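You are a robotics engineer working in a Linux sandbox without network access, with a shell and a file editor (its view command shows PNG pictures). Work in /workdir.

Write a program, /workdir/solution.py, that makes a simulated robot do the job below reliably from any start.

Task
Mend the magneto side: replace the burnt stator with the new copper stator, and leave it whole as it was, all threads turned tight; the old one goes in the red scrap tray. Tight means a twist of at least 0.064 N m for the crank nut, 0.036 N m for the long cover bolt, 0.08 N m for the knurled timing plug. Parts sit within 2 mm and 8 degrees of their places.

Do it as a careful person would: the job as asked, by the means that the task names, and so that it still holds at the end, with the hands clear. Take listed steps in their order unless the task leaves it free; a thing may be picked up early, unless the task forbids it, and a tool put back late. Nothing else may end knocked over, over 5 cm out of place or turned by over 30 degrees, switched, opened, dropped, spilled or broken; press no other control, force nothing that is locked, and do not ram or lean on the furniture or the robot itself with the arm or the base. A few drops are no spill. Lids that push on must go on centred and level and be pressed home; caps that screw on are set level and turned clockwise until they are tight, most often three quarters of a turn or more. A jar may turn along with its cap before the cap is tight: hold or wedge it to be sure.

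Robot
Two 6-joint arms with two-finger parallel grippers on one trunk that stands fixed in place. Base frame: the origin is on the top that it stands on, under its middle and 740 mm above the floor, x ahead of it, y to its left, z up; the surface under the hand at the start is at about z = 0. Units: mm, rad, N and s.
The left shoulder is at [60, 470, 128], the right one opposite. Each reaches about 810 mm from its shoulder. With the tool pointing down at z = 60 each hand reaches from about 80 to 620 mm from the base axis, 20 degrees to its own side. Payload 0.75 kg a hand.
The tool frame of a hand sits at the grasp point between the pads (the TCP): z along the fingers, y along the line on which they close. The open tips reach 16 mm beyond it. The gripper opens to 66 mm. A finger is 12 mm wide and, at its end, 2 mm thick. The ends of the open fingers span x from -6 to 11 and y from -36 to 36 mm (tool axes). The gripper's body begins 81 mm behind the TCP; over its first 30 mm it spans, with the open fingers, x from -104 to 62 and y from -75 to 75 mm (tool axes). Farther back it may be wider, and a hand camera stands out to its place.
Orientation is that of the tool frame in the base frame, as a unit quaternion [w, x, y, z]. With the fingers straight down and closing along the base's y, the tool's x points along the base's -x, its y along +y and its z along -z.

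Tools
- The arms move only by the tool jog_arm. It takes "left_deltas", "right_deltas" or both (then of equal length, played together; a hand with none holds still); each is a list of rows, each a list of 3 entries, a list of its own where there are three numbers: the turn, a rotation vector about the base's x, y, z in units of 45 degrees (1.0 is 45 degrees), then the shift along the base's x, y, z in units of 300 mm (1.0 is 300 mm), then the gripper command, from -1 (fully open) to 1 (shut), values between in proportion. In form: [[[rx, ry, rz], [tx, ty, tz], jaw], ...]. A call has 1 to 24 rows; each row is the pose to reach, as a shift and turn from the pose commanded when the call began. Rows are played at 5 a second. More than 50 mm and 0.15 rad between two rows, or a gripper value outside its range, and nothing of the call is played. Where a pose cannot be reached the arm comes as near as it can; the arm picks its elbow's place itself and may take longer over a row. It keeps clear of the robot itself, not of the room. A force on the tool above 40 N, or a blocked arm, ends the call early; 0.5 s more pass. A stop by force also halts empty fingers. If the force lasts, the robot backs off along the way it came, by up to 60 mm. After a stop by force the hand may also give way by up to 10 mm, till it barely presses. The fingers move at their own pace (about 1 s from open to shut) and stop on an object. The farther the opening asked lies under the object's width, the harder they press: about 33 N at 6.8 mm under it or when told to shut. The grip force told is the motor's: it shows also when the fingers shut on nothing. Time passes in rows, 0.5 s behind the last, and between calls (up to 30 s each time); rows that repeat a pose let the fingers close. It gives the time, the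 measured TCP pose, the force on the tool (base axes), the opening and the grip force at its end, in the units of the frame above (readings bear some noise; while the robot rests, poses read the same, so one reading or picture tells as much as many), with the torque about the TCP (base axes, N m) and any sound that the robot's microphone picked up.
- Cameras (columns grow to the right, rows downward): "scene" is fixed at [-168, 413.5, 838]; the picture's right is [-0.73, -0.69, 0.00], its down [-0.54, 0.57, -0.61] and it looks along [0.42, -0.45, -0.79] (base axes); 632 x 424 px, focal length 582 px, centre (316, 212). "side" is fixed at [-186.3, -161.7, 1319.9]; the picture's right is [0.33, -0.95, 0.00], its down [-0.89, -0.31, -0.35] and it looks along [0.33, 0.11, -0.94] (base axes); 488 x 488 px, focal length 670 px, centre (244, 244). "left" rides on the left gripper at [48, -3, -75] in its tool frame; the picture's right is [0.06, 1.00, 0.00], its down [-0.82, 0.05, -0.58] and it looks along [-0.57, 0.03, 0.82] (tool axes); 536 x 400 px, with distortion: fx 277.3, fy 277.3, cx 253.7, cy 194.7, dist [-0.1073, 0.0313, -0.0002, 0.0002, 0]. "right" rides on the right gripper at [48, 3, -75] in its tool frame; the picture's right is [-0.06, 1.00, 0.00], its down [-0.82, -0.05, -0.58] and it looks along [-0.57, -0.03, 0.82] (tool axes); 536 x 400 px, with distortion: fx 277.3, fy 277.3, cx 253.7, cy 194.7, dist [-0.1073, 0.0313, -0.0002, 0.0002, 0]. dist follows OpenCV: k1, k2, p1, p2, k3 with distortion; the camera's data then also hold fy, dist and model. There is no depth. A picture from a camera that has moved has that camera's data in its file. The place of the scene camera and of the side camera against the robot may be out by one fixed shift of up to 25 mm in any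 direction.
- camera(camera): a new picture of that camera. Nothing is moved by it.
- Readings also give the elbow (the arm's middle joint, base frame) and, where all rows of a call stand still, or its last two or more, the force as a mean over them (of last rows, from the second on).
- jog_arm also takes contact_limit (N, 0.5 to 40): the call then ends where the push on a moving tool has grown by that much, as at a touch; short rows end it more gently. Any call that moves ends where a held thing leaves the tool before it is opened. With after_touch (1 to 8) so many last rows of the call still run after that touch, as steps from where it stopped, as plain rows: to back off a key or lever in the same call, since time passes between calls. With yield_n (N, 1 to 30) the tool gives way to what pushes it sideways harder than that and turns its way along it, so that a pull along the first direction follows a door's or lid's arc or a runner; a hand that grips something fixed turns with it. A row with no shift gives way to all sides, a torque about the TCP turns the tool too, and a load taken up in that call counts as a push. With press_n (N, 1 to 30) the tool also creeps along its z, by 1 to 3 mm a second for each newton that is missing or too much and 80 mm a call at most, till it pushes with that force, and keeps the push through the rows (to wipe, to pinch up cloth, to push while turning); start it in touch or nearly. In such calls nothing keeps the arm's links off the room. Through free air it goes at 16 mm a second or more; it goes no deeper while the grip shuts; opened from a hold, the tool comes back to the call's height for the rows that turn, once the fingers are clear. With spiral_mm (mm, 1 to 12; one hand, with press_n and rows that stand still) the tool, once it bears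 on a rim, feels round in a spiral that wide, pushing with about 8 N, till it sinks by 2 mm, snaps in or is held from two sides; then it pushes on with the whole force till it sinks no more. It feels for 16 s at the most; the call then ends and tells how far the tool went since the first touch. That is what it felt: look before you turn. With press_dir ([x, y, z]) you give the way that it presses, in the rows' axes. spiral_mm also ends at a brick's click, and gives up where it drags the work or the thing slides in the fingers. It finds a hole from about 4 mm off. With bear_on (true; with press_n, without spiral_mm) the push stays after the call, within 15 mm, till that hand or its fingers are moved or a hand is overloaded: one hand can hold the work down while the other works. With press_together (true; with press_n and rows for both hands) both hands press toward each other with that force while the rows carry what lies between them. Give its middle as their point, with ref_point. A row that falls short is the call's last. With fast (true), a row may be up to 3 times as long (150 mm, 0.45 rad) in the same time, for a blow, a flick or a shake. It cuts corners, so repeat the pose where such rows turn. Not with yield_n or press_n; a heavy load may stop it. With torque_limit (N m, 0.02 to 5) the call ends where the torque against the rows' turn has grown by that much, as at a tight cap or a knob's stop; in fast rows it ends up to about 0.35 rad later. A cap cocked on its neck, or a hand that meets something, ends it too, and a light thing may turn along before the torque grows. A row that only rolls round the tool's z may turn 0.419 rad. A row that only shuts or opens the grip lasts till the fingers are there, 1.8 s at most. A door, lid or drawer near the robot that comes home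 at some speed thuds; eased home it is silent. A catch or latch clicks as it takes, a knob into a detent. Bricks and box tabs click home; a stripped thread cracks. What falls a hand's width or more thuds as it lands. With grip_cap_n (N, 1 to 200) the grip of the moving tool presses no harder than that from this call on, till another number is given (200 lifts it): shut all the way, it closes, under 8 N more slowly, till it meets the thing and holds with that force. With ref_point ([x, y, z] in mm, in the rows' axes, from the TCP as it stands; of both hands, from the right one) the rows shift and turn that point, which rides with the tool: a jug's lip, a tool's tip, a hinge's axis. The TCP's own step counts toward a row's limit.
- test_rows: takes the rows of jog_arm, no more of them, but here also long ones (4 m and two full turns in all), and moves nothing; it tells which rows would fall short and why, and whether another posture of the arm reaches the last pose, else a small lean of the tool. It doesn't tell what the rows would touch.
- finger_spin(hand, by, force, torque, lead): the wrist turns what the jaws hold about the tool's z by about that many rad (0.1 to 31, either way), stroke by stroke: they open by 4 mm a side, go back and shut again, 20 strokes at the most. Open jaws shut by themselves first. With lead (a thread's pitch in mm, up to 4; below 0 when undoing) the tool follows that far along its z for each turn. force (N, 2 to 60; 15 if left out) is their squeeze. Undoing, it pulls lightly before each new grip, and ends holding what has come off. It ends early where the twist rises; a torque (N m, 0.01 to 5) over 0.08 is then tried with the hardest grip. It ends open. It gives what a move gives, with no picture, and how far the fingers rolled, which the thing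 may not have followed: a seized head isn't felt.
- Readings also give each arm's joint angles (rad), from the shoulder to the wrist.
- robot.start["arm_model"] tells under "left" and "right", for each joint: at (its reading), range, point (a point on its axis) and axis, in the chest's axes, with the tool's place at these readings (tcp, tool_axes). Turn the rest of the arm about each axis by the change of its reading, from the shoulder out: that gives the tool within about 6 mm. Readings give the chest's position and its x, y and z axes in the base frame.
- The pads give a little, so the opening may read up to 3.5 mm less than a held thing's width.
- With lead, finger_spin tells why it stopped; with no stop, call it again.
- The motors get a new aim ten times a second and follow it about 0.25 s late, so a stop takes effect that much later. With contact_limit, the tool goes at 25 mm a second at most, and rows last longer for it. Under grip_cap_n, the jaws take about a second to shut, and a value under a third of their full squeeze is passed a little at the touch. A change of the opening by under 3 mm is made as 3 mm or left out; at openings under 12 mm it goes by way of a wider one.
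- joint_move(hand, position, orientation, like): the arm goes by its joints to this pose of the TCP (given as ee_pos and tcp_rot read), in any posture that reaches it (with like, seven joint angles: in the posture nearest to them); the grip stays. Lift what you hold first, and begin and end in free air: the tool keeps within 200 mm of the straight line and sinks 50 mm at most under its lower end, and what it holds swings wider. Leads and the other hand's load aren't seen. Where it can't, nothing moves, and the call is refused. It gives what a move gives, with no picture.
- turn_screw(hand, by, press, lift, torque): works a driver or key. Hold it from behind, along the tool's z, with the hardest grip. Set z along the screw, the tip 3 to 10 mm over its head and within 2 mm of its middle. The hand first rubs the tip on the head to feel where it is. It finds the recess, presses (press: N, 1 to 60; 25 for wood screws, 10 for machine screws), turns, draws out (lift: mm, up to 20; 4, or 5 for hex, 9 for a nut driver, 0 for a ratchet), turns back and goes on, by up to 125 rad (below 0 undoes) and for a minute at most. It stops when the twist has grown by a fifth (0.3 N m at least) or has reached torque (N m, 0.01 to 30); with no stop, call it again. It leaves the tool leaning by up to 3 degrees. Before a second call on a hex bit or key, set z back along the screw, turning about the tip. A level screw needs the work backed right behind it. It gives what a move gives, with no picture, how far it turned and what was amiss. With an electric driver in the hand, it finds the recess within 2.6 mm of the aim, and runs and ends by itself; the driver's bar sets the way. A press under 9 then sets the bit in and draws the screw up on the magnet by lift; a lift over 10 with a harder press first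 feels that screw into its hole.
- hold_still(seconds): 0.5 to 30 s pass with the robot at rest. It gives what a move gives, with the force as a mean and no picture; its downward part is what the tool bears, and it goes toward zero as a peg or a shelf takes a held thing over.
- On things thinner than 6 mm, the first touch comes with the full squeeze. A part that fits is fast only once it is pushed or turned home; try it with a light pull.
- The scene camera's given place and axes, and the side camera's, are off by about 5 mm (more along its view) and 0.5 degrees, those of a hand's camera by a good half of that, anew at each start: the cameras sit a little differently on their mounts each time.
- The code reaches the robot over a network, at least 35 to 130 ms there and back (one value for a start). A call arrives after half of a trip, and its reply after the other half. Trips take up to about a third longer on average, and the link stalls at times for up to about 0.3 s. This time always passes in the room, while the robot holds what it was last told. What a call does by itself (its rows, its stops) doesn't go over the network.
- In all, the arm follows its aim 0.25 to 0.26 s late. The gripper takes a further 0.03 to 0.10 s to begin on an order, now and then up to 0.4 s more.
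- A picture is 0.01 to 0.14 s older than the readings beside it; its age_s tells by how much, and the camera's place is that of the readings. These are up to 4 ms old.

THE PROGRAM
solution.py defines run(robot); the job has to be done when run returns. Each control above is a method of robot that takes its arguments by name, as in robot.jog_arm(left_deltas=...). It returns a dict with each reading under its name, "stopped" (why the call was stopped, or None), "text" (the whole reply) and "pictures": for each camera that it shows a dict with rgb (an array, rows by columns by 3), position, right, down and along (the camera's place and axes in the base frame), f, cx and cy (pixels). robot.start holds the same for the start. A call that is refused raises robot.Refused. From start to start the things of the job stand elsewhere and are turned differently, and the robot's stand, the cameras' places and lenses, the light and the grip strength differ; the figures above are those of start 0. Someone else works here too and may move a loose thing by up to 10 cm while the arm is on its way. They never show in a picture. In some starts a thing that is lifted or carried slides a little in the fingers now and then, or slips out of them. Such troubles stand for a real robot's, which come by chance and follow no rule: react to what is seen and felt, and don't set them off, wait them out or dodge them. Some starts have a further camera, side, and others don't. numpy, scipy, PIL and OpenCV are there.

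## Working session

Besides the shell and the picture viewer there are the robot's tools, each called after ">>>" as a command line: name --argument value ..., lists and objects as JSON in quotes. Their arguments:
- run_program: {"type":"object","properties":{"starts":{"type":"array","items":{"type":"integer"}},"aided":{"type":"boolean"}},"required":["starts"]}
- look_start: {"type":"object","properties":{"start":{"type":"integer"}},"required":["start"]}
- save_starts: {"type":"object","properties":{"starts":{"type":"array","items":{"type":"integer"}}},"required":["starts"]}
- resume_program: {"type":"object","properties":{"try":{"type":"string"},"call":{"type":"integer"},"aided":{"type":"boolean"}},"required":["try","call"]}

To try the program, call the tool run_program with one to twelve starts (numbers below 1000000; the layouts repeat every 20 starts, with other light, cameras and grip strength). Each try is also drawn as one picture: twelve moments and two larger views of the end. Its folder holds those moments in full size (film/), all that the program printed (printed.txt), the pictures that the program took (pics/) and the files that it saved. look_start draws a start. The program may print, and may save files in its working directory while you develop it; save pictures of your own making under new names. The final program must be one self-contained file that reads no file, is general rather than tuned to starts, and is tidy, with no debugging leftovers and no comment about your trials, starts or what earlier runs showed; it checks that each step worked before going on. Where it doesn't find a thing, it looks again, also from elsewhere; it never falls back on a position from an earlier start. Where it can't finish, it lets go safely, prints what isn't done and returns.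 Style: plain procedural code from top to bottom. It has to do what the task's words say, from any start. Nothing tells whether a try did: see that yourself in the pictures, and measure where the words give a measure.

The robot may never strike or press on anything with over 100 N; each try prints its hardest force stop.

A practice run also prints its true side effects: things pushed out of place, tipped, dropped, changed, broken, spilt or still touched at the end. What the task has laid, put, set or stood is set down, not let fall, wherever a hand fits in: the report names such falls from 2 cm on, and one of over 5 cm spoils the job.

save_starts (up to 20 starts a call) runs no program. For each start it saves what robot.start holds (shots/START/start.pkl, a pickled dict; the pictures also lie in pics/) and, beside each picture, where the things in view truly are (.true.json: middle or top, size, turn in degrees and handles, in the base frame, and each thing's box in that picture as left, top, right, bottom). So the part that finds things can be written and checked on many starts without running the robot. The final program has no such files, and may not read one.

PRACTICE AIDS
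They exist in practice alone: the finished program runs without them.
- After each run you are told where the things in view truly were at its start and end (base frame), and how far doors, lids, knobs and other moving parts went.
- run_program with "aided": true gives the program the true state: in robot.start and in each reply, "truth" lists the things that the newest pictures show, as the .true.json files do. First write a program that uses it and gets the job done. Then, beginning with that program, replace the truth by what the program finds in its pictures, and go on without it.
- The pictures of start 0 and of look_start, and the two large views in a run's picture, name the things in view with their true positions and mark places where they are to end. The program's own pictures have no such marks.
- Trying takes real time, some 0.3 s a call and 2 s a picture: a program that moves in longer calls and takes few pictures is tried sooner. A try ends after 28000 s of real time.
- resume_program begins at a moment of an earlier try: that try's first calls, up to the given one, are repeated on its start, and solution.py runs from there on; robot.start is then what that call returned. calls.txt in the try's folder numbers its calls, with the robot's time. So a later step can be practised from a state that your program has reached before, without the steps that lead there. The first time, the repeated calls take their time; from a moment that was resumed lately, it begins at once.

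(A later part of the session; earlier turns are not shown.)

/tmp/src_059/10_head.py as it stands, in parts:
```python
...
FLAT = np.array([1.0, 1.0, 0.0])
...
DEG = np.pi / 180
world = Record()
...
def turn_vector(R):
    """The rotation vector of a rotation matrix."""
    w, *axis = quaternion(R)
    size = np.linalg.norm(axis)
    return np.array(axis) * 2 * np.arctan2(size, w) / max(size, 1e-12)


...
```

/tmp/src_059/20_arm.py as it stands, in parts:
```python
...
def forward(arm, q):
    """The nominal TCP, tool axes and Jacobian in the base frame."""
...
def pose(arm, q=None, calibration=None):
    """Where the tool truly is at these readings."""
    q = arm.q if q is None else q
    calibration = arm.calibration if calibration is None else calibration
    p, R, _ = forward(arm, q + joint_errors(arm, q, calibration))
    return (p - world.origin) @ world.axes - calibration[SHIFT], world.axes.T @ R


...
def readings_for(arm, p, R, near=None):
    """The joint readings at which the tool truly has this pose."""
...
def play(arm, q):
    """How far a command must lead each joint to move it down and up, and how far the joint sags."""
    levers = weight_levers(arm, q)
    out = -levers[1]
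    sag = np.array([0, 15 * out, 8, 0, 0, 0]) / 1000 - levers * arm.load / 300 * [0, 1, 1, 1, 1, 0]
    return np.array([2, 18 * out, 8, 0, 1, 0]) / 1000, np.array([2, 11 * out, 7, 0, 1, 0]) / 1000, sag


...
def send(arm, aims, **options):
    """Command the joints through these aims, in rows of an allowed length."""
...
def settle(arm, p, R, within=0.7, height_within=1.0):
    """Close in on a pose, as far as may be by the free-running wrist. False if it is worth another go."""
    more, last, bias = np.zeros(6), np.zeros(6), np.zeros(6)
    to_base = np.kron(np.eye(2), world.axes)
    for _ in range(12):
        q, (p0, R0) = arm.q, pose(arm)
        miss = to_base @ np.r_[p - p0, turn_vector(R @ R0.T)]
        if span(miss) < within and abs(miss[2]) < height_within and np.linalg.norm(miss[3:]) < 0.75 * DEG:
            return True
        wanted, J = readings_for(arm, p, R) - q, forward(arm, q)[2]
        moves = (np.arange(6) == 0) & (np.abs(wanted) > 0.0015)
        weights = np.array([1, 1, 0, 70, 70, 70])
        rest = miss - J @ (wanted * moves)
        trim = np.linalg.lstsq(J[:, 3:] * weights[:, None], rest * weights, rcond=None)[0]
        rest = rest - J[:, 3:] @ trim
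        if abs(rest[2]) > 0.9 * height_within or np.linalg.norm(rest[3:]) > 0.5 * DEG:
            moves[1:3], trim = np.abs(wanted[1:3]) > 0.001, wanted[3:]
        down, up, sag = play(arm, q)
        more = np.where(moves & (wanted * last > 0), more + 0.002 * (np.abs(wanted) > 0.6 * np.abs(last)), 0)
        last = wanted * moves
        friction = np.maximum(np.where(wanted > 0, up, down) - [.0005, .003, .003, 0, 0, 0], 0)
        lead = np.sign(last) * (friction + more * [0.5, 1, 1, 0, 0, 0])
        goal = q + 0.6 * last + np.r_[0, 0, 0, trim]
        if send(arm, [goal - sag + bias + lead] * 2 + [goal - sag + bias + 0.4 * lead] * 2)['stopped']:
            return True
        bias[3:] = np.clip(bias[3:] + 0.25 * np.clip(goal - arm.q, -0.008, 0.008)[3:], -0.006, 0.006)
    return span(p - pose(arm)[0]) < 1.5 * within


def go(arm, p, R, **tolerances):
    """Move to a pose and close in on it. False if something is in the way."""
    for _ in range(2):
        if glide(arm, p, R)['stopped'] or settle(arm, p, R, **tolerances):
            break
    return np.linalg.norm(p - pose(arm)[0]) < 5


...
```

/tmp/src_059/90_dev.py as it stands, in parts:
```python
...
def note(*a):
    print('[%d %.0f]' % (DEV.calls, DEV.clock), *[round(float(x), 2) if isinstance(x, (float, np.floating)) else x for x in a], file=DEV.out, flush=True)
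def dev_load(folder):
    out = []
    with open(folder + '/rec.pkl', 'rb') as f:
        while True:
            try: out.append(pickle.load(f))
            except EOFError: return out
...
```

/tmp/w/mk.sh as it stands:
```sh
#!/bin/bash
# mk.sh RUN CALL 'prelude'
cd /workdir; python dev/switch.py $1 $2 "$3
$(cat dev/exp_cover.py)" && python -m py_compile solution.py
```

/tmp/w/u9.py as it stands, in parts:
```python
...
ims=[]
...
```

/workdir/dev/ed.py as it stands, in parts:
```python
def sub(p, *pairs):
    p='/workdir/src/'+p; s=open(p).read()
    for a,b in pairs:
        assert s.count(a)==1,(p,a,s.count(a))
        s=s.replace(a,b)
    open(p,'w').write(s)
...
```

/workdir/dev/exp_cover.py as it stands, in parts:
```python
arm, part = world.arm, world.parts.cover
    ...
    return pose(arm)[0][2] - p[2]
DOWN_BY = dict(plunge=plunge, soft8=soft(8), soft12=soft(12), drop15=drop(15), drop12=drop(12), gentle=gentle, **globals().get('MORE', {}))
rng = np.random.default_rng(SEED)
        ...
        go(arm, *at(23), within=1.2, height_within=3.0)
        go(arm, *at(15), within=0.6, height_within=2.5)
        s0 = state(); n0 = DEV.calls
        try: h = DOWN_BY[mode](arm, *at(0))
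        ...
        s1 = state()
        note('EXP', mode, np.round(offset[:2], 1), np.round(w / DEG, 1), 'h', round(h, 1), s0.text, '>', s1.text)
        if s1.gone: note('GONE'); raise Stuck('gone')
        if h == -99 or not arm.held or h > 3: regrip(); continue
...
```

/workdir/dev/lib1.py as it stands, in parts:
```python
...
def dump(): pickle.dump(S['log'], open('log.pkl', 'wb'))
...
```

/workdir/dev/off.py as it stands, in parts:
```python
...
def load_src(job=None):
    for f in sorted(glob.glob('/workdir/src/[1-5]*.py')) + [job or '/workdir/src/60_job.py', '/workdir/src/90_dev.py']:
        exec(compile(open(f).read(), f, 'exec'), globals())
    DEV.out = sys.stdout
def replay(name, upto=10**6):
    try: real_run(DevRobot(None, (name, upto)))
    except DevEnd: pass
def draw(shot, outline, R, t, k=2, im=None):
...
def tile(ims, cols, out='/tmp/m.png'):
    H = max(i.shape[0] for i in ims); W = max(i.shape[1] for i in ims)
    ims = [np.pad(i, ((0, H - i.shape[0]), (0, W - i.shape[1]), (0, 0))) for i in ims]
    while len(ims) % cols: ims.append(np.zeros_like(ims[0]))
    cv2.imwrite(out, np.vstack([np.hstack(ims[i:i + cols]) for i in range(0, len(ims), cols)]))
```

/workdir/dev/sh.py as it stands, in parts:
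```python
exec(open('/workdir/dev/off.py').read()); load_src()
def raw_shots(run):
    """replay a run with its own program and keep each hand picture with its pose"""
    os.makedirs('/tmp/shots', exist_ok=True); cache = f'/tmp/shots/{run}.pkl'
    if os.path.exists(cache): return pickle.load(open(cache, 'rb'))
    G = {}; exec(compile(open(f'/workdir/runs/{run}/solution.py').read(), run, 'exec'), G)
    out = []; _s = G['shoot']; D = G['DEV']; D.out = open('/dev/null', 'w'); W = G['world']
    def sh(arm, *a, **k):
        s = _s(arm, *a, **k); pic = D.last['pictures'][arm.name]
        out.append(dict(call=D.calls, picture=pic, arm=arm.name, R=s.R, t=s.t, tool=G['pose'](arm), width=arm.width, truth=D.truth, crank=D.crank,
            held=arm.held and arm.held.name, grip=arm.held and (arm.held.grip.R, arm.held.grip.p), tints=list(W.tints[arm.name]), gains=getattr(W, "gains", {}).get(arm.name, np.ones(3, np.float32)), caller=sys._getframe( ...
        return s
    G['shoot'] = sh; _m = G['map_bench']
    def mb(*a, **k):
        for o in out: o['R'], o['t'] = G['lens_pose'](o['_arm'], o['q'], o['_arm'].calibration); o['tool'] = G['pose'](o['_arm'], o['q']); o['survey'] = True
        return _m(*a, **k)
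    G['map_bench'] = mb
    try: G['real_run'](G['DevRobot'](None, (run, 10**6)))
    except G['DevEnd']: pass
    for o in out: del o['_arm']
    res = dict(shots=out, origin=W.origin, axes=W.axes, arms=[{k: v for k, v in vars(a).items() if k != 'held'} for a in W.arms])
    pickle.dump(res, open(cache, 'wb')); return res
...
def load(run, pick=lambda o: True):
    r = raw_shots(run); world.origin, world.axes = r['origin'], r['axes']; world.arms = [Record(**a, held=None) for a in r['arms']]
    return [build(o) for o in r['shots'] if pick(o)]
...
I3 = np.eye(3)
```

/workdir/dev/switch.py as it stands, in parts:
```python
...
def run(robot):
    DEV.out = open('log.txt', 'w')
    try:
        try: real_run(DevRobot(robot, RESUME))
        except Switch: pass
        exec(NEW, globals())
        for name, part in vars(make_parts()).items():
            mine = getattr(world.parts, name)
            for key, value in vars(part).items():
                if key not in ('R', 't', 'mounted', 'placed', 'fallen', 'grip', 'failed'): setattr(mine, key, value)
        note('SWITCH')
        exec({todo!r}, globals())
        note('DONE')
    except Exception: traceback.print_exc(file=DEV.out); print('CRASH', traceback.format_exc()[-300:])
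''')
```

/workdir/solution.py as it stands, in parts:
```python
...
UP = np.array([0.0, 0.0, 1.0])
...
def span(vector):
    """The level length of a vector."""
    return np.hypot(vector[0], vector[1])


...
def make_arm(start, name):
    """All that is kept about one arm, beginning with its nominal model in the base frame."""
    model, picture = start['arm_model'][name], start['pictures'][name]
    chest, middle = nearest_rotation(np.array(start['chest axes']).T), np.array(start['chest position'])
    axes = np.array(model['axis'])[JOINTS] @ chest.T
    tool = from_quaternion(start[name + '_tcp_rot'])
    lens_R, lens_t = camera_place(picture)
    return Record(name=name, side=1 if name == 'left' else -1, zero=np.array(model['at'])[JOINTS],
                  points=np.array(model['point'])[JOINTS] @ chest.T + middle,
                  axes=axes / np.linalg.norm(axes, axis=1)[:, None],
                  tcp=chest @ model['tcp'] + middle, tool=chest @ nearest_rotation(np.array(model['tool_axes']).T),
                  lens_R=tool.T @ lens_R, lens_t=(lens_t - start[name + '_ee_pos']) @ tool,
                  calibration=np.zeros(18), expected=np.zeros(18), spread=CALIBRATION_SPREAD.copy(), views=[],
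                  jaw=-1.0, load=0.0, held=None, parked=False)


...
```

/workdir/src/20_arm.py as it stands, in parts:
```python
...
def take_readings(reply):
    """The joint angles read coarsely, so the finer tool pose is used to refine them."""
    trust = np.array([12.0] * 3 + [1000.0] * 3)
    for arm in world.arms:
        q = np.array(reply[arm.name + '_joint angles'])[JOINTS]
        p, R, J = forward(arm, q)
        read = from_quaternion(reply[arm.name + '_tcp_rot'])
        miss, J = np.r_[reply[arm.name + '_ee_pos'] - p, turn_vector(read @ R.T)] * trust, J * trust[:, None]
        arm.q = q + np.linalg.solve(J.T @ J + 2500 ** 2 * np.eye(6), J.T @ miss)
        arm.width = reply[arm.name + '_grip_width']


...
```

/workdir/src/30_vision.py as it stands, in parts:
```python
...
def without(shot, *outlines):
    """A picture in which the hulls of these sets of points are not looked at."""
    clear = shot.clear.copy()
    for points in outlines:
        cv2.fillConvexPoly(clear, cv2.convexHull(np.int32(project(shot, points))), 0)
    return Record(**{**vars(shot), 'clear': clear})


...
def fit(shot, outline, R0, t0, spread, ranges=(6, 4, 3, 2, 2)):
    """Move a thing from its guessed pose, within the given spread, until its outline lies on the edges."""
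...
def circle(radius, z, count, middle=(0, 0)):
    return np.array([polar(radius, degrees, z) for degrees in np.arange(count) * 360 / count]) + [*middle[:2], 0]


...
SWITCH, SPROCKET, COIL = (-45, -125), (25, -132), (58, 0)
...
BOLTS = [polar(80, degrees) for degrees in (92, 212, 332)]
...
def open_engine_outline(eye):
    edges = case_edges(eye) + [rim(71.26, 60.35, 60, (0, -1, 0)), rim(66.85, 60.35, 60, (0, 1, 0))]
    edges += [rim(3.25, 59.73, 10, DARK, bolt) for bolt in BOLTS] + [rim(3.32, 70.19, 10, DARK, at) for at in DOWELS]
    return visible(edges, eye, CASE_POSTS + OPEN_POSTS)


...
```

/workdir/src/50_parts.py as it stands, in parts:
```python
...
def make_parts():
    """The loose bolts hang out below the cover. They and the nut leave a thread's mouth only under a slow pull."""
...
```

```bash
cd /workdir; sed -n '/SWITCH/,$p' runs/068_start2004/log.txt | grep -v "hold cover\|sight" | head -30 | cut -c1-200
```

```text
[703 1136] SWITCH
[716 1167] EXP drop12 [0.3 0.8] [ 0.2 -0.8  0.5] h 113.9 -1,0,147 -2,0,105 -1,-1,103 -1,2,106 t1 y1 > 0,-1,130 0,0,94 0,0,93 0,0,94 t0 y0
[729 1183] shut cover 27.7 [  0.39  -0.79 144.97] T[0, 8, 94] y0 t0
[733 1197] STOP stopped in row 8 (left hand): the held thing left the tool; the commanded pose is now the measured one
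[734 1198] regrip failed the cover left the fingers
[752 1226] pull cover bolt 7.2 9.4 8.7 T[71, -38, 94] y167 t0 T[-3, 79, 103] y-67 t0 T[-68, -42, 94] y17 t0
[779 1266] pull cover bolt 7.3 7.9 8.7 T[71, -38, 94] y167 t0 T[-3, 80, 94] y153 t0 T[-68, -44, 101] y-80 t1
[800 1300] pull cover bolt 7.2 9.7 8.7 T[71, -39, 103] y57 t0 T[-3, 80, 94] y153 t0 T[-68, -42, 94] y-80 t0
[825 1334] shut cover 27.7 [  0.57  -1.11 144.85] T[0, 8, 94] y0 t0
[830 1345] lifted cover [  1.3   -0.88 212.2 ] T[0, 9, 161] y0 t1
[837 1352] STOP stopped in row 3 (left hand): the held thing left the tool; the commanded pose is now the measured one
[839 1354] STOP stopped in row 1 (left hand): the held thing left the tool; the commanded pose is now the measured one
[841 1355] EXP soft8 [0.3 0.8] [ 0.2 -0.8  0.5] h -99 -1,0,146 -2,1,104 0,0,104 0,3,105 t1 y1 > 2,-21,133 3,-18,100 2,-17,87 1,-18,87 t6 y0
[841 1355] GONE
Traceback (most recent call last):
  File "solution.py", line 2022, in run
    exec('SEED=1;SIGMA=1.0;COUNT=12;MODES=["drop12","soft8","gentle","plunge"]\narm, part = world.arm, world.parts.cover\ndef state():\n    r = call(\'camera\', camera=\'scene\'); T = r[\'truth\']\n  
    ~~~~^^^^^^^^^^^^^^^^^^^^^^^^^^^^^^^^^^^^^^^^^^^^^^^^^^^^^^^^^^^^^^^^^^^^^^^^^^^^^^^^^^^^^^^^^^^^^^^^^^^^^^^^^^^^^^^^^^^^^^^^^^^^^^^^^^^^^^^^^^^^^^^^^^^^^^^^^^^^^^^^^^^^^^^^^^^^^^^^^^^^^^^^^^^^^^^^
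  File "<string>", line 58, in <module>
<run_path>.Stuck: gone
```

```bash
cd /workdir; sed -i "s/note('GONE'); raise Stuck('gone')/note('GONE'); raise SystemExit/" dev/exp_cover.py; sed -i "s/    except Exception: traceback.print_exc(file=DEV.out); print('CRASH', traceback.format_exc()\[-300:\])/    except SystemExit: pass\n    except Exception as e: note('CRASH', repr(e), [(f.name, f.lineno) for f in traceback.extract_tb(e.__traceback__)]); print('CRASH', repr(e))/" dev/switch.py; tail -5 dev/switch.py; /tmp/w/mk.sh 067_start2004 703 'SEED=2;SIGMA=1.0;COUNT=20;MODES=["gentle","plunge"]'
```

```text
        exec({todo!r}, globals())
        note('DONE')
    except SystemExit: pass
    except Exception as e: note('CRASH', repr(e), [(f.name, f.lineno) for f in traceback.extract_tb(e.__traceback__)]); print('CRASH', repr(e))
''')
```

>>> resume_program --try "067_start2004" --call 703 --aided true

```text
start 2004: the program ran to its end; ended at 1200 s after 38 calls; force stops 0; side effects: mag plug is still touched; picture: runs/069_start2004/film.png
truly, at the start (base frame, mm): small sprocket middle [220.0, -72.0, 69.0], turned -90.0 degrees; domed magneto cover middle [194.0, 69.0, 94.0], turned -90.0 degrees; neutral switch middle [150.0, -65.0, 64.0], turned -90.0 degrees; copper stator middle [178.0, -201.0, 8.0], turned 177.0 degrees; sprocket collar middle [220.0, -72.0, 81.0], turned -90.0 degrees; long cover bolt middle [266.0, 22.0, 88.0], turned -90.0 degrees; long cover bolt middle [192.0, 140.0, 88.0], turned -90.0 degrees; long cover bolt middle [127.0, 18.0, 88.0], turned -90.0 degrees; knurled timing plug middle [195.0, 60.0, 130.0], turned -90.0 degrees; mag scrap top [188.0, 295.0, 4.0], turned -95.0 degrees; leaflet middle [489.0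, 122.0, 133.0], turned -86.0 degrees; red scrap tray middle [188.0, 295.0, 11.0], turned -95.0 degrees
truly, at the end (base frame, mm): small sprocket middle [221.0, -72.0, 69.0], turned -90.0 degrees; hollow dowel middle [124.0, 101.0, 60.0], turned -93.0 degrees; domed magneto cover middle [198.0, 72.0, 101.0], turned -76.0 degrees; neutral switch middle [150.0, -65.0, 64.0], turned -90.0 degrees; sprocket collar middle [220.0, -72.0, 81.0], turned -90.0 degrees; long cover bolt middle [179.0, 141.0, 102.0], turned 89.0 degrees; long cover bolt middle [278.0, -125.0, 10.0], turned -32.0 degrees; knurled timing plug middle [201.0, 60.0, 136.0], turned -76.0 degrees; burnt stator middle [193.0, 290.0, 12.0], turned -90.0 degrees; mag scrap top [188.0, 295.0, 4.0], turned -95.0 degrees; red scrap tray middle [188.0, 295.0, 11.0], turned -95.0 degrees; leaflet middle [489.0, 123.0, 133.0], turned -86.0 degrees
```

```bash
cd /workdir; cat > /tmp/w/ex.sh <<'E'
#!/bin/bash
sed -n '/SWITCH/,$p' $(ls -d /workdir/runs/$1*)/log.txt | grep "EXP\|STOP\|GONE\|CRASH\|regrip\|DONE\|changed" | sed 's/the commanded pose is now the measured one//; s/stopped in //; s/ (\(left\|right\) hand)//; s/^\[\([0-9]*\) [0-9]*\]/\1/' | cut -c1-170
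E
chmod +x /tmp/w/ex.sh; /tmp/w/ex.sh 069
```

```text
712 EXP gentle [ 0.2 -0.5] [-0.2 -1.5  1.1] h 6.5 -2,0,146 -3,-1,103 0,-3,103 -1,1,107 t2 y2 > -2,-2,136 -2,-1,96 0,-2,94 0,1,96 t2 y1
741 EXP plunge [ 0.2 -0.5] [-0.2 -1.5  1.1] h 6.2 -1,0,145 -2,0,102 1,-2,101 0,2,105 t2 y1 > 6,0,136 -13,1,102 10,-147,7 t6 y14
741 GONE
```

```bash
cd /workdir; cat > /tmp/w/t6.py <<'E'
exec(open('/workdir/dev/sh.py').read())
world.parts=make_parts(); ims=[]
def outline(eye): return open_engine_outline(eye)
for run in ('056_start402','056_start403','056_start404','056_start405','056_start409','056_start410','056_start411','056_start412','056_start414','056_start415','056_start418','067_start2007'):
    s=load(run,lambda o:o['held']=='cover' and o['caller']=='check_hold')[-1]
    p,R=s.tool; axes=R@s.grip[0].T; t=p-axes@s.grip[1]
    v=without(s,np.vstack([circle(74,z,24)@axes.T+t for z in (0,55)]),*[np.vstack([circle(10,z,8,b)@axes.T+t for z in (-10,75)]) for b in BOLTS])
    f=fit(v,open_engine_outline,I3,np.zeros(3),[5]*3+[0.03]*3,(5,3,2,2))
    print(run,f.count,round(f.share,2),f.t,turn_vector(f.R)/DEG, np.sqrt(np.diag(np.linalg.inv(f.information+np.diag(1/np.array([5]*3+[0.03]*3)**2))))/[1,1,1,DEG,DEG,DEG])
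    ims.append(cv2.resize(draw(v,open_engine_outline,f.R,f.t),(400,300),interpolation=cv2.INTER_AREA))
tile(ims,4)
E
python /tmp/w/t6.py
```

```text
056_start402 0 0.0 [0. 0. 0.] [0. 0. 0.] [5.   5.   5.   1.72 1.72 1.72]
056_start403 35 0.97 [ 0.47 -0.51 -0.9 ] [ 0.21 -0.08  0.  ] [2.53 1.61 2.49 0.45 0.41 0.91]
056_start404 0 0.0 [0. 0. 0.] [0. 0. 0.] [5.   5.   5.   1.72 1.72 1.72]
056_start405 13 1.0 [ 0.2   0.14 -0.12] [-0.   -0.05 -0.04] [1.98 3.21 4.21 1.56 1.52 1.03]
056_start409 0 0.0 [0. 0. 0.] [0. 0. 0.] [5.   5.   5.   1.72 1.72 1.72]
056_start410 32 1.0 [-0.18  0.45  0.48] [0.02 0.07 0.02] [2.72 1.7  2.54 0.47 0.46 0.93]
056_start411 17 1.0 [ 0.71 -0.17 -0.34] [ 0.03 -0.03 -0.15] [1.7  2.71 3.91 1.4  1.42 0.94]
056_start412 34 1.0 [-0.4   0.55  0.05] [ 0.05 -0.13  0.06] [2.6  1.61 2.4  0.45 0.45 0.92]
056_start414 0 0.0 [0. 0. 0.] [0. 0. 0.] [5.   5.   5.   1.72 1.72 1.72]
056_start415 0 0.0 [0. 0. 0.] [0. 0. 0.] [5.   5.   5.   1.72 1.72 1.72]
056_start418 0 0.0 [0. 0. 0.] [0. 0. 0.] [5.   5.   5.   1.72 1.72 1.72]
067_start2007 38 1.0 [0.37 0.24 0.83] [-0.05  0.08 -0.11] [2.1  1.47 2.39 0.33 0.35 0.77]
```

View /tmp/m.png

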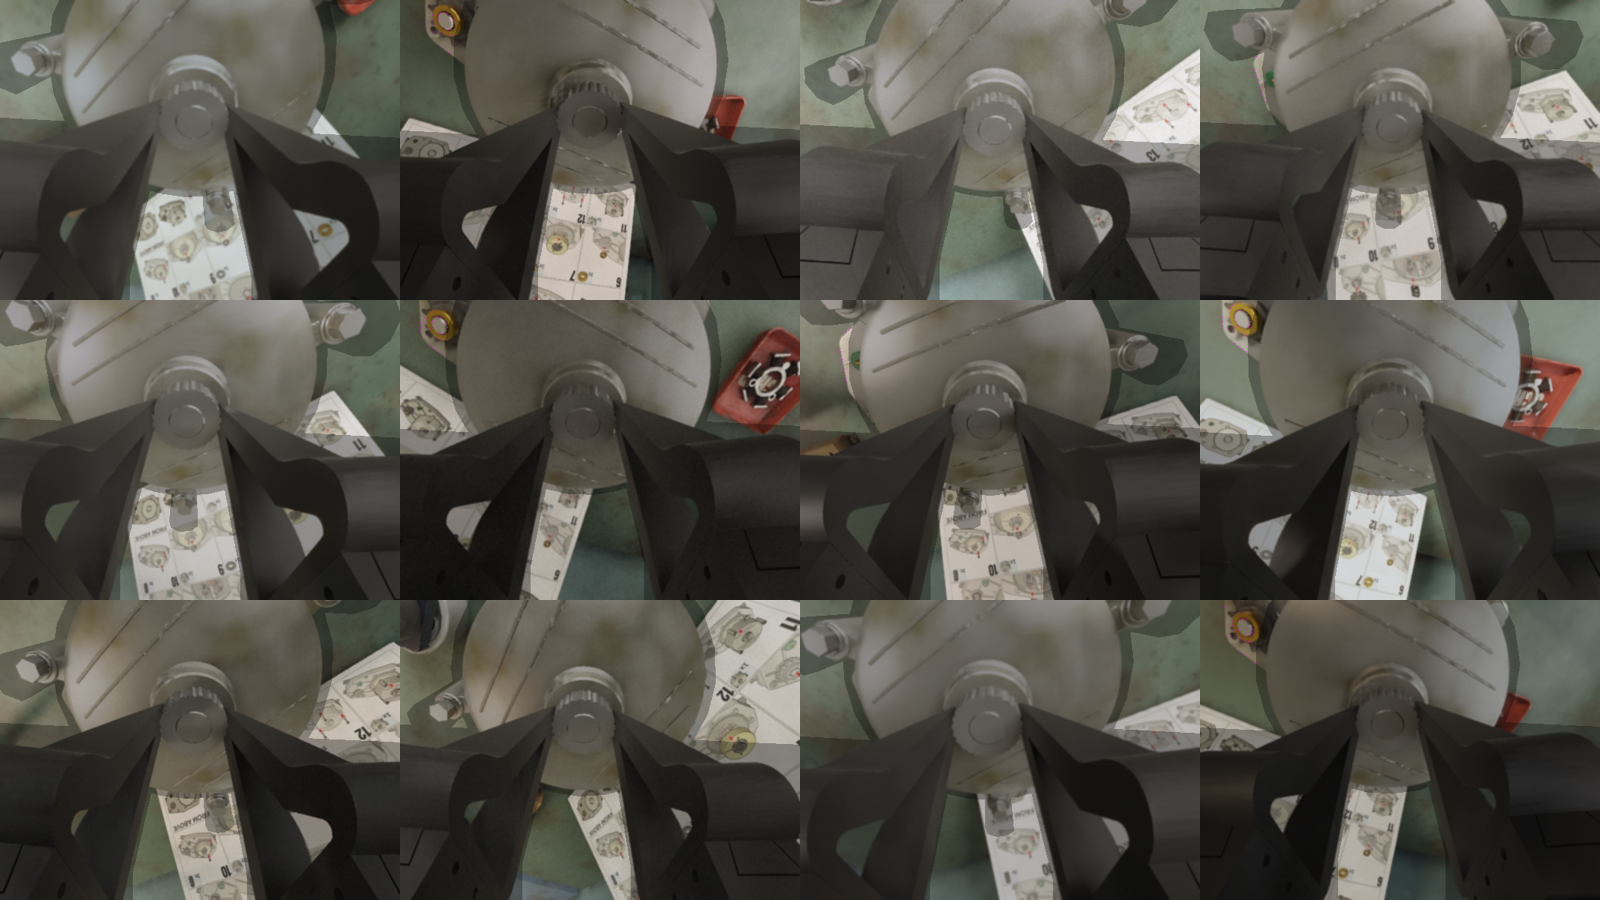

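```bash
cd /workdir; cat > /tmp/w/budget.py <<'E'
exec(open('/workdir/dev/off.py').read()); load_src()
def go_(run):
    G = {}; exec(compile(open(f'/workdir/runs/{run}/solution.py').read(), run, 'exec'), G)
    D = G['DEV']; D.out = open('/dev/null', 'w'); W = G['world']; _p = G['plunge']; out=[]
    def believed(arm):
        p,R=G['pose'](arm); g=arm.held.grip; axes=R@g.R.T; return axes, p-axes@g.p
    def pl(arm,p,R):
        a0,t0=believed(arm); T=D.truth; q0=arm.q; n=D.calls
        h=_p(arm,p,R); a1,t1=believed(arm)
        out.append(dict(run=run,n=n,a0=a0,t0=t0,a1=a1,t1=t1,h=h,T=T,T1=D.truth,crank=D.crank,q0=q0,q1=arm.q,arm=arm.name,R=R,rec=D.last,axes=W.axes))
        if h<3: raise G['DevEnd']()
        return h
    G['plunge']=pl
    try: G['real_run'](G['DevRobot'](None,(run,10**6)))
    except G['DevEnd']: pass
    for o in out: o['rec']={k:v for k,v in o['rec'].items() if k!='pictures'}
    return out
runs=[os.path.basename(f) for p in ('056','057','067') for f in sorted(glob.glob(f'/workdir/runs/{p}_*'))][int(sys.argv[1])::2]
res=[]
for r in runs:
    try: res+=go_(r)
    except Exception as e: print(r,repr(e))
    pickle.dump(res,open(f'/tmp/w/budget{sys.argv[1]}.pkl','wb'))
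E
(timeout 570 python /tmp/w/budget.py 0 > /tmp/w/o0.txt 2>&1 & timeout 570 python /tmp/w/budget.py 1 > /tmp/w/o1.txt 2>&1; wait); grep -v "^Trying\|^The stator\|^Stopped" /tmp/w/o[01].txt | head
cat > /tmp/w/b2.py <<'E'
exec(open('/workdir/dev/off.py').read()); load_src()
np.set_printoptions(precision=1,floatmode='fixed',sign=' ')
res=sum((pickle.load(open(f'/tmp/w/budget{i}.pkl','rb')) for i in (0,1)),[])
for o in sorted(res,key=lambda o:o['run']):
    tips=np.array(BOLTS)-10*UP
    e=tips@o['a0'].T+o['t0']-tips
    print(o['run'][-9:],o['arm'][0],'h0 %.1f'%(o['t0'][2]-60),'xy',o['t0'][:2],'w',turn_vector(o['a0'])/DEG,'max %.1f'%span(e.T).max(),'| h %.1f'%o['h'],o['t1'][:2],turn_vector(o['a1'])/DEG,'dq',(o['q1']-o['q0'])[:5]*1000, (o['rec']['stopped'] or '')[28:60])
E
python /tmp/w/b2.py
```

```text
start1006 r h0 17.4 xy [ 0.1  1.0] w [ 0.4 -0.2  0.1] max 1.3 | h 8.2 [ 2.0  3.4] [ 1.0 -0.5  0.3] dq [ -1.8   1.2  29.0   0.0 -41.9] 
start1006 r h0 16.6 xy [ 0.5  0.6] w [ 0.1 -0.2 -0.0] max 0.8 | h 0.0 [-0.1  1.0] [ 0.4 -0.1 -0.0] dq [  0.2   1.6  53.0   2.2 -59.2] 
_start402 l h0 15.7 xy [-0.2  0.2] w [ 0.0  0.0 -0.1] max 0.4 | h -0.1 [ 0.5 -1.1] [-0.4 -0.1 -0.0] dq [ -0.5  -0.3  53.3   0.1 -61.2] 
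_start403 r h0 16.4 xy [ 0.4 -0.1] w [ 0.3 -0.1  0.1] max 0.5 | h 0.0 [ 0.4 -0.2] [ 0.2 -0.2  0.1] dq [  0.8   6.4  45.1  -1.4 -50.8] 
_start404 l h0 17.0 xy [ 0.0 -0.1] w [-0.3 -0.1 -0.0] max 0.2 | h 0.1 [ 0.3 -0.5] [-0.4 -0.2 -0.0] dq [ -0.2  10.3  42.0  -0.2 -53.5] 
_start405 l h0 16.1 xy [-0.2 -0.5] w [-0.1 -0.0 -0.1] max 0.6 | h 0.4 [ 0.1 -0.0] [-0.3 -0.2 -0.2] dq [ -0.1   2.5  49.1  -1.4 -56.1] 
_start409 l h0 17.3 xy [ 0.6 -0.0] w [-0.2 -0.2 -0.0] max 0.6 | h 0.2 [ 0.5  0.0] [-0.1 -0.2  0.1] dq [  0.1  10.1  42.9  -0.0 -52.0] 
_start410 r h0 15.6 xy [ 0.3 -0.5] w [-0.0 -0.1  0.2] max 0.8 | h 0.0 [ 0.3 -0.7] [ 0.3 -0.2  0.2] dq [ -0.2  -0.4  53.0   0.1 -57.7] 
_start411 r h0 12.5 xy [-0.4  0.1] w [-0.3  0.1  0.0] max 0.4 | h 4.8 [ 2.3  2.2] [ 0.9 -0.5 -0.1] dq [ -2.1 -13.8  48.9  -3.3 -57.2] 
_start411 r h0 14.1 xy [-0.1 -0.6] w [-0.3 -0.1  0.2] max 0.9 | h -0.0 [ 0.1 -0.2] [ 0.0 -0.2  0.1] dq [ -0.3  -3.0  52.2   0.0 -54.9] 
_start412 r h0 15.2 xy [ 0.3 -0.4] w [-0.1 -0.2  0.1] max 0.6 | h -0.0 [ 0.2 -0.3] [ 0.2 -0.2 -0.0] dq [ -1.0  -0.1  51.2   2.3 -55.9] 
_start414 l h0 15.5 xy [ 0.2 -0.7] w [-0.2 -0.1  0.0] max 0.7 | h 1.7 [ 2.9 -1.2] [-0.4 -0.4  0.2] dq [ -3.3   5.4  38.5  -2.7 -50.7] 
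_start415 l h0 15.4 xy [-0.4 -0.0] w [ 0.0  0.1  0.1] max 0.5 | h -0.0 [-0.2 -1.2] [-0.3 -0.0  0.0] dq [  0.2   5.4  44.1   0.2 -56.6] 
_start418 r h0 13.4 xy [-0.5  0.3] w [-0.0  0.0  0.1] max 0.7 | h 0.7 [ 0.6  0.5] [ 0.2 -0.0  0.5] dq [ -2.0   0.0  42.3   0.0 -45.6] 
_start410 r h0 15.4 xy [ 0.2 -0.0] w [-0.0  0.0 -0.1] max 0.3 | h 1.3 [ 0.9  0.9] [ 0.3 -0.1  0.2] dq [ -0.4   2.1  43.7   0.1 -52.3] 
_start500 l h0 16.3 xy [-0.3 -0.9] w [-0.4 -0.1 -0.2] max 1.3 | h 0.3 [-0.1  0.1] [-0.3 -0.1 -0.2] dq [ -0.2   6.0  44.9  -1.8 -49.4] 
_start501 l h0 16.9 xy [ 0.3  0.5] w [ 0.0 -0.1  0.1] max 0.7 | h 0.2 [-0.1  0.4] [-0.3 -0.1 -0.3] dq [ -0.3   3.0  51.7   2.1 -59.2] 
_start502 l h0 15.2 xy [ 0.4 -0.3] w [ 0.0 -0.1  0.0] max 0.6 | h -0.2 [ 0.1 -0.9] [-0.3 -0.0  0.2] dq [ -0.1  -0.7  52.5   1.9 -57.2] 
_start503 r h0 16.3 xy [-0.4  0.0] w [ 0.3  0.1  0.2] max 0.6 | h -0.1 [-0.4  0.4] [ 0.4 -0.0  0.1] dq [  1.1   5.1  47.1  -1.4 -54.4] 
_start505 l h0 16.2 xy [ 0.1  0.1] w [-0.2 -0.1  0.0] max 0.2 | h -0.0 [-0.0 -0.1] [-0.4 -0.1 -0.0] dq [  0.3   5.3  46.9   0.3 -55.7] 
_start506 r h0 16.7 xy [-0.3  0.1] w [ 0.3 -0.0 -0.1] max 0.5 | h 5.6 [ 4.1  3.6] [ 1.2 -0.4 -0.5] dq [ -5.6   5.8  28.1  -0.1 -49.3] 
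_start506 r h0 14.5 xy [ 0.4  0.4] w [ 0.3 -0.1  0.0] max 0.6 | h 0.2 [ 0.1 -0.2] [ 0.2 -0.2  0.1] dq [  1.4   3.8  41.8  -2.1 -44.6] 
_start507 r h0 16.1 xy [ 0.2  0.2] w [ 0.1 -0.0  0.0] max 0.3 | h 0.4 [ 0.2  0.5] [ 0.3 -0.1  0.1] dq [  0.5   5.3  45.1  -0.4 -54.1] 
_start508 l h0 17.1 xy [-0.3 -0.3] w [-0.2 -0.1 -0.1] max 0.6 | h 1.5 [ 1.9 -1.6] [-0.8 -0.5  0.0] dq [ -2.3   3.3  47.4  -1.6 -62.2] 
_start509 l h0 17.2 xy [-0.6 -0.1] w [ 0.0  0.3  0.1] max 0.9 | h 0.3 [ 0.7 -0.7] [-0.2 -0.1 -0.4] dq [  0.6   6.9  46.6  -4.6 -59.1] 
_start510 r h0 15.8 xy [ 0.2  0.6] w [ 0.3 -0.2  0.1] max 0.9 | h 0.0 [-0.0  0.4] [ 0.3 -0.4  0.2] dq [  2.6   3.4  47.4  -3.8 -52.0] 
start2000 l h0 16.6 xy [ 0.1  0.2] w [-0.1 -0.0 -0.1] max 0.3 | h -0.1 [ 0.3  0.3] [-0.2 -0.1 -0.2] dq [  0.4   6.4  46.6  -1.5 -54.9] 
start2004 l h0 17.3 xy [ 0.4 -0.3] w [-0.2 -0.2 -0.2] max 0.7 | h 0.1 [ 0.5  0.7] [-0.4 -0.1 -0.6] dq [ -2.5   4.3  52.0   2.3 -58.8] 
start2007 r h0 15.1 xy [ 0.1  0.9] w [ 0.2 -0.1  0.1] max 1.1 | h 0.0 [ 0.6  0.1] [ 0.3 -0.2  0.1] dq [ -1.0   4.3  44.3  -1.1 -50.2] 
```

```bash
cd /workdir; python - <<'E'
exec(open('dev/ed.py').read())
sub('20_arm.py',
('''    """Close in on a pose, as far as may be by the free-running wrist. False if it is worth another go."""
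    more, last, bias = np.zeros(6), np.zeros(6), np.zeros(6)
    to_base = np.kron(np.eye(2), world.axes)
    for _ in range(12):
        q, (p0, R0) = arm.q, pose(arm)
        miss = to_base @ np.r_[p - p0, turn_vector(R @ R0.T)]
''','''    """Close in on a pose, as far as may be by the free-running wrist. False if it is worth another go.

    What counts is the place of the TCP or, if a part is held, of the middle of its underside.
    """
    more, last, bias, to_tip = np.zeros(6), np.zeros(6), np.zeros(6), np.eye(6)
    if arm.held:
        to_tip[:3, 3:] = np.cross(np.eye(3), -world.axes @ R @ arm.held.grip.R.T @ arm.held.grip.p).T
    for _ in range(12):
        q, (p0, R0) = arm.q, pose(arm)
        miss = to_tip @ np.r_[world.axes @ (p - p0), world.axes @ turn_vector(R @ R0.T)]
'''),
("wanted, J = readings_for(arm, p, R) - q, forward(arm, q)[2]","wanted, J = readings_for(arm, p, R) - q, to_tip @ forward(arm, q)[2]"),
("    return span(p - pose(arm)[0]) < 1.5 * within","    return span(miss) < 1.5 * within"))
E
python - <<'E'
s=open('/workdir/dev/exp_cover.py').read()
s=s.replace("DOWN_BY = dict(","""def tipped(arm, q, by): return q + np.eye(6)[1] * by / forward(arm, q)[2][2, 1]
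def arc(depths, level=9):
    def f(arm, p, R):
        _, up, sag = play(arm, arm.q)
        h = pose(arm)[0][2] - p[2]
        send(arm, [np.r_[arm.aim[0], (tipped(arm, arm.q, -h - depth) + up - sag)[1], arm.aim[2:]] for depth in depths])
        return pose(arm)[0][2] - p[2]
    f.level = level
    return f
DOWN_BY = dict(arc=arc((7, 2, 2)), arcg=arc((1, 1, 1)), arcs=arc((-11, -8, -5, -2, 1, 1)), """)
s=s.replace("        go(arm, *at(15), within=0.6, height_within=2.5)\n","""        level = getattr(DOWN_BY[mode], 'level', None)
        if level: go(arm, *pose(arm, tipped(arm, readings_for(arm, *at(level)), 15 - level)), within=0.5, height_within=1.5)
        else: go(arm, *at(15), within=0.6, height_within=2.5)
        def bel():
            p, R = pose(arm); A = R @ part.grip.R.T; return '%s%s' % (np.round((p - A @ part.grip.p - part.seat), 1), np.round(turn_vector(A) / DEG, 1))
        b0, q0 = bel(), arm.q
""")
s=s.replace("note('EXP', mode, np.round(offset[:2], 1), np.round(w / DEG, 1), 'h', round(h, 1), s0.text, '>', s1.text)",
"note('EXP', mode, '%s%s' % (np.round(offset[:2], 1), np.round(w / DEG, 1)) if SIGMA else '', 'ch %.1f' % ch, b0, '>', bel(), np.int32((arm.q - q0)[1:5] * 1000), s1.text)")
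open('/workdir/dev/exp_cover.py','w').write(s)
E
sed -i "s/| cut -c1-170/| tr -s ' ' | cut -c1-190/" /tmp/w/ex.sh
/tmp/w/mk.sh 057_start506 681 'SEED=2;SIGMA=0;COUNT=6;MODES=["arc","arcg","arcs"]'
```

```text
(no output)
```

>>> resume_program --try "057_start506" --call 681 --aided true

```text
start 506: the program ran to its end; ended at 1167 s after 50 calls; force stops 0; side effects: mag plug is still touched; picture: runs/070_start506/film.png
truly, at the start (base frame, mm): small sprocket middle [270.0, -172.0, 69.0], turned -90.0 degrees; domed magneto cover middle [244.0, -31.0, 94.0], turned -90.0 degrees; neutral switch middle [200.0, -165.0, 64.0], turned -90.0 degrees; copper stator middle [34.0, -192.0, 8.0], turned -62.0 degrees; sprocket collar middle [270.0, -172.0, 81.0], turned -90.0 degrees; long cover bolt middle [316.0, -78.0, 88.0], turned -90.0 degrees; long cover bolt middle [242.0, 40.0, 88.0], turned -90.0 degrees; long cover bolt middle [177.0, -82.0, 88.0], turned -90.0 degrees; knurled timing plug middle [245.0, -40.0, 130.0], turned -90.0 degrees; mag scrap top [177.0, 214.0, 4.0], turned -87.0 degrees; leaflet middle [492.0, -195.0, 133.0], turned -93.0 degrees; red scrap tray middle [177.0, 214.0, 11.0], turned -87.0 degrees
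truly, at the end (base frame, mm): small sprocket middle [270.0, -172.0, 69.0], turned -90.0 degrees; domed magneto cover middle [243.0, -30.0, 102.0], turned -87.0 degrees; neutral switch middle [200.0, -165.0, 64.0], turned -90.0 degrees; copper stator middle [245.0, -40.0, 66.0], turned -90.0 degrees; sprocket collar middle [270.0, -172.0, 81.0], turned -90.0 degrees; long cover bolt middle [317.0, -71.0, 97.0], turned 27.0 degrees; long cover bolt middle [287.0, 142.0, 5.0], turned -6.0 degrees; long cover bolt middle [179.0, -84.0, 94.0], turned 106.0 degrees; knurled timing plug middle [245.0, -40.0, 137.0], turned -75.0 degrees; burnt stator middle [181.0, 213.0, 12.0], turned -90.0 degrees; mag scrap top [177.0, 214.0, 4.0], turned -87.0 degrees; leaflet middle [492.0, -195.0, 133.0], turned -93.0 degrees; red scrap tray middle [177.0, 214.0, 11.0], turned -87.0 degrees
```

```bash
cd /workdir; /tmp/w/ex.sh 070
```

```text
696 EXP arc ch 0.6 [ 0.1 0.8 15.3][ 0.7 -0.2 -0.1] > [-0.5 -1. 0.4][-1.1 0.5 -0. ] [34 -3 -1 3] 0,0,130 0,0,94 0,0,94 0,0,94 t0 y0
701 hold changed inf
731 EXP arcg ch inf [-0.6 0.5 16.3][ 0.7 -0.2 0.3] > [ 0.9 0.4 13.1][ 0.2 -0. 0.2] [11 -6 0 3] 0,0,137 45,102,5 2,-2,94 1,7,97 t3 y3
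731 GONE
```

```bash
cd /workdir; sed -n '/SWITCH/,$p' runs/070_start506/log.txt | cut -c1-150 | head -20; cat > /tmp/w/tb.py <<'E'
exec(open('/workdir/dev/off.py').read()); load_src()
R=dev_load('/workdir/runs/'+sys.argv[1]); a,b=map(int,sys.argv[2].split('-'))
crank=[np.array(t['centre'])*FLAT for t in R[0][2]['truth'] if 'plug' in t['name']][0]
for i in range(a,b+1):
    n,k,r=R[i]; h='left' if any('left' in str(x) for x in list(k)+[k.get('hand',''),k.get('camera','')]) else 'right'
    T=r.get('truth',[]); s=''
    for t in T:
        if 'bolt' in t['name'] or 'plug' in t['name'] or 'domed' in t['name']:
            s+=' %s%s/%d/%d'%(t['name'].split()[-1][0],np.int32(np.array(t['centre'])-crank).tolist(),t['yaw']+90,t['tilt'])
    print(i,n[:3],len(k.get(h+'_deltas',[])),np.round(r.get(h+'_force',[0])),r.get(h+'_grip_width'),s.replace(', ',','))
E
python /tmp/w/tb.py 070_start506 692-731 | awk 'NR<16 || NR%3==0 || NR>36' | cut -c1-190
```

```text
[681 1084] SWITCH
[682 1084]  hold cover [-0.11  0.01 -0.19] [-0.09 -0.08  0.2 ] 0.91 0.48 T[-1, 9, 165] y0 t1
[696 1119] EXP arc  ch 0.6 [ 0.1  0.8 15.3][ 0.7 -0.2 -0.1] > [-0.5 -1.   0.4][-1.1  0.5 -0. ] [34 -3 -1  3] 0,0,130 0,0,94 0,0,94 0,0,94 t0 y0
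[697 1124] heard: thud
[700 1129] lifted cover [  2.1    1.86 216.62] T[-2, 8, 158] y2 t0
[701 1129]  hold cover [0.2  0.04 3.16] [-0.32  2.69 -1.7 ] 0.41 0.21 T[-2, 8, 158] y2 t0
[701 1129] hold changed inf
[731 1167] EXP arcg  ch inf [-0.6  0.5 16.3][ 0.7 -0.2  0.3] > [ 0.9  0.4 13.1][ 0.2 -0.   0.2] [11 -6  0  3] 0,0,137 45,102,5 2,-2,94 1,7,97 t3 y3
[731 1167] GONE
692 jog 4 [ 3.  9. -3.] 28.5  c[0,11,109]/0/1 b[70,-36,103]/178/1 b[-3,82,104]/175/1 b[-68,-41,101]/196/1 p[0,1,145]/0/1
693 jog 4 [ -2.  -5. -10.] 28.5  c[-1,9,109]/0/1 b[70,-38,103]/178/1 b[-3,80,104]/175/1 b[-69,-42,102]/196/1 p[0,0,145]/0/1
694 cam 0 [0] None  c[-1,9,109]/0/1 b[70,-38,103]/178/1 b[-3,80,104]/175/1 b[-69,-42,102]/196/1 p[0,0,145]/0/1
695 jog 3 [ -6. -15.  -7.] 28.5  c[-1,9,94]/0/0 b[71,-38,94]/87/0 b[-3,80,94]/181/0 b[-68,-42,94]/147/0 p[0,0,130]/0/0
696 cam 0 [0] None  c[-1,9,94]/0/0 b[71,-38,94]/87/0 b[-3,80,94]/181/0 b[-68,-42,94]/147/0 p[0,0,130]/0/0
697 jog 20 [-2. -4. -4.] 27.9  c[0,10,106]/2/1 b[72,-35,100]/113/1 b[71,172,15]/247/76 b[-65,-42,98]/99/1 p[1,1,142]/12/1
698 jog 9 [-1. -4. -5.] 27.9  c[-1,9,108]/2/1 b[71,-36,102]/113/1 b[42,182,5]/84/86 b[-67,-43,101]/99/1 p[0,0,144]/12/1
699 jog 3 [ -5. -11. -10.] 27.9  c[-2,9,118]/2/0 b[70,-36,113]/113/0 b[42,182,5]/84/86 b[-67,-43,112]/99/0 p[-1,1,154]/12/0
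700 jog 6 [ -6. -15. -14.] 27.9  c[-2,8,158]/2/0 b[70,-37,152]/113/0 b[42,182,5]/84/86 b[-68,-44,152]/99/0 p[-1,0,194]/12/0
701 cam 0 [0] None  c[-2,8,158]/2/0 b[70,-36,152]/113/0 b[42,182,5]/84/86 b[-68,-44,152]/99/0 p[-1,0,194]/12/0
702 jog 4 [ 6. 14. -4.] 27.9  c[-2,8,106]/2/1 b[70,-37,101]/113/1 b[42,182,5]/84/86 b[-67,-44,99]/99/1 p[-1,-1,142]/12/1
703 jog 3 [ 8. 15.  2.] 27.9  c[-1,8,103]/2/1 b[71,-36,96]/113/1 b[42,182,5]/84/86 b[-67,-44,96]/99/1 p[0,-1,139]/12/1
704 jog 4 [ -4.  -9. -10.] 27.9  c[-1,8,103]/2/1 b[71,-36,96]/113/1 b[42,182,5]/84/86 b[-67,-44,96]/99/1 p[0,-1,139]/12/1
705 jog 4 [ -4. -11. -10.] 27.9  c[-2,7,103]/2/1 b[71,-36,96]/113/1 b[42,182,5]/84/86 b[-67,-45,97]/99/1 p[0,-2,139]/12/1
706 jog 4 [ 1.  3. -4.] 27.8  c[0,7,103]/2/2 b[73,-38,95]/119/3 b[42,182,5]/84/86 b[-65,-45,100]/201/2 p[2,-1,139]/13/2
709 jog 4 [ 3.  4. -4.] 27.8  c[-1,7,104]/2/2 b[73,-38,95]/119/2 b[42,182,5]/84/86 b[-65,-45,99]/201/2 p[2,-2,139]/13/2
712 jog 4 [ 2.  2. -5.] 27.8  c[-1,7,104]/2/1 b[72,-37,96]/119/1 b[42,182,5]/84/86 b[-66,-45,99]/201/1 p[1,-1,140]/13/1
715 jog 4 [ 3.  4. -4.] 27.8  c[-2,8,104]/2/1 b[72,-36,96]/119/1 b[42,182,5]/84/86 b[-67,-44,98]/201/1 p[0,-1,140]/13/1
718 jog 4 [ -3.  -6. -10.] 27.8  c[-2,8,104]/2/1 b[72,-36,97]/119/1 b[42,182,5]/84/86 b[-66,-44,98]/201/1 p[0,-1,140]/13/1
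721 jog 4 [-1. -2. -7.] 27.8  c[-1,8,103]/2/1 b[72,-36,97]/119/1 b[42,182,5]/84/86 b[-66,-44,97]/201/1 p[0,-1,139]/13/1
724 jog 4 [-1. -5. -8.] 27.8  c[-1,9,104]/2/1 b[72,-34,97]/119/1 b[42,182,5]/84/86 b[-66,-44,97]/201/1 p[0,-1,140]/13/1
727 jog 4 [ -4.  -9. -10.] 27.8  c[-3,8,104]/3/1 b[70,-35,97]/120/1 b[42,182,5]/84/86 b[-68,-46,97]/202/1 p[-2,-1,140]/14/1
728 jog 4 [-2. -3. -7.] 27.8  c[-3,8,104]/3/1 b[70,-34,97]/120/1 b[42,182,5]/84/86 b[-68,-45,97]/202/1 p[-2,-1,140]/14/1
729 cam 0 [0] None  c[-3,8,104]/3/1 b[70,-34,97]/120/1 b[42,182,5]/84/86 b[-68,-45,97]/202/1 p[-2,-1,140]/14/1
730 jog 3 [ -5. -13.   8.] 27.9  c[-2,10,102]/3/3 b[72,-31,97]/117/1 b[42,182,5]/84/86 b[-66,-44,94]/197/3 p[0,0,137]/15/3
731 cam 0 [0] None  c[-2,10,102]/3/3 b[72,-31,97]/117/1 b[42,182,5]/84/86 b[-66,-44,94]/196/3 p[0,0,137]/15/3
```

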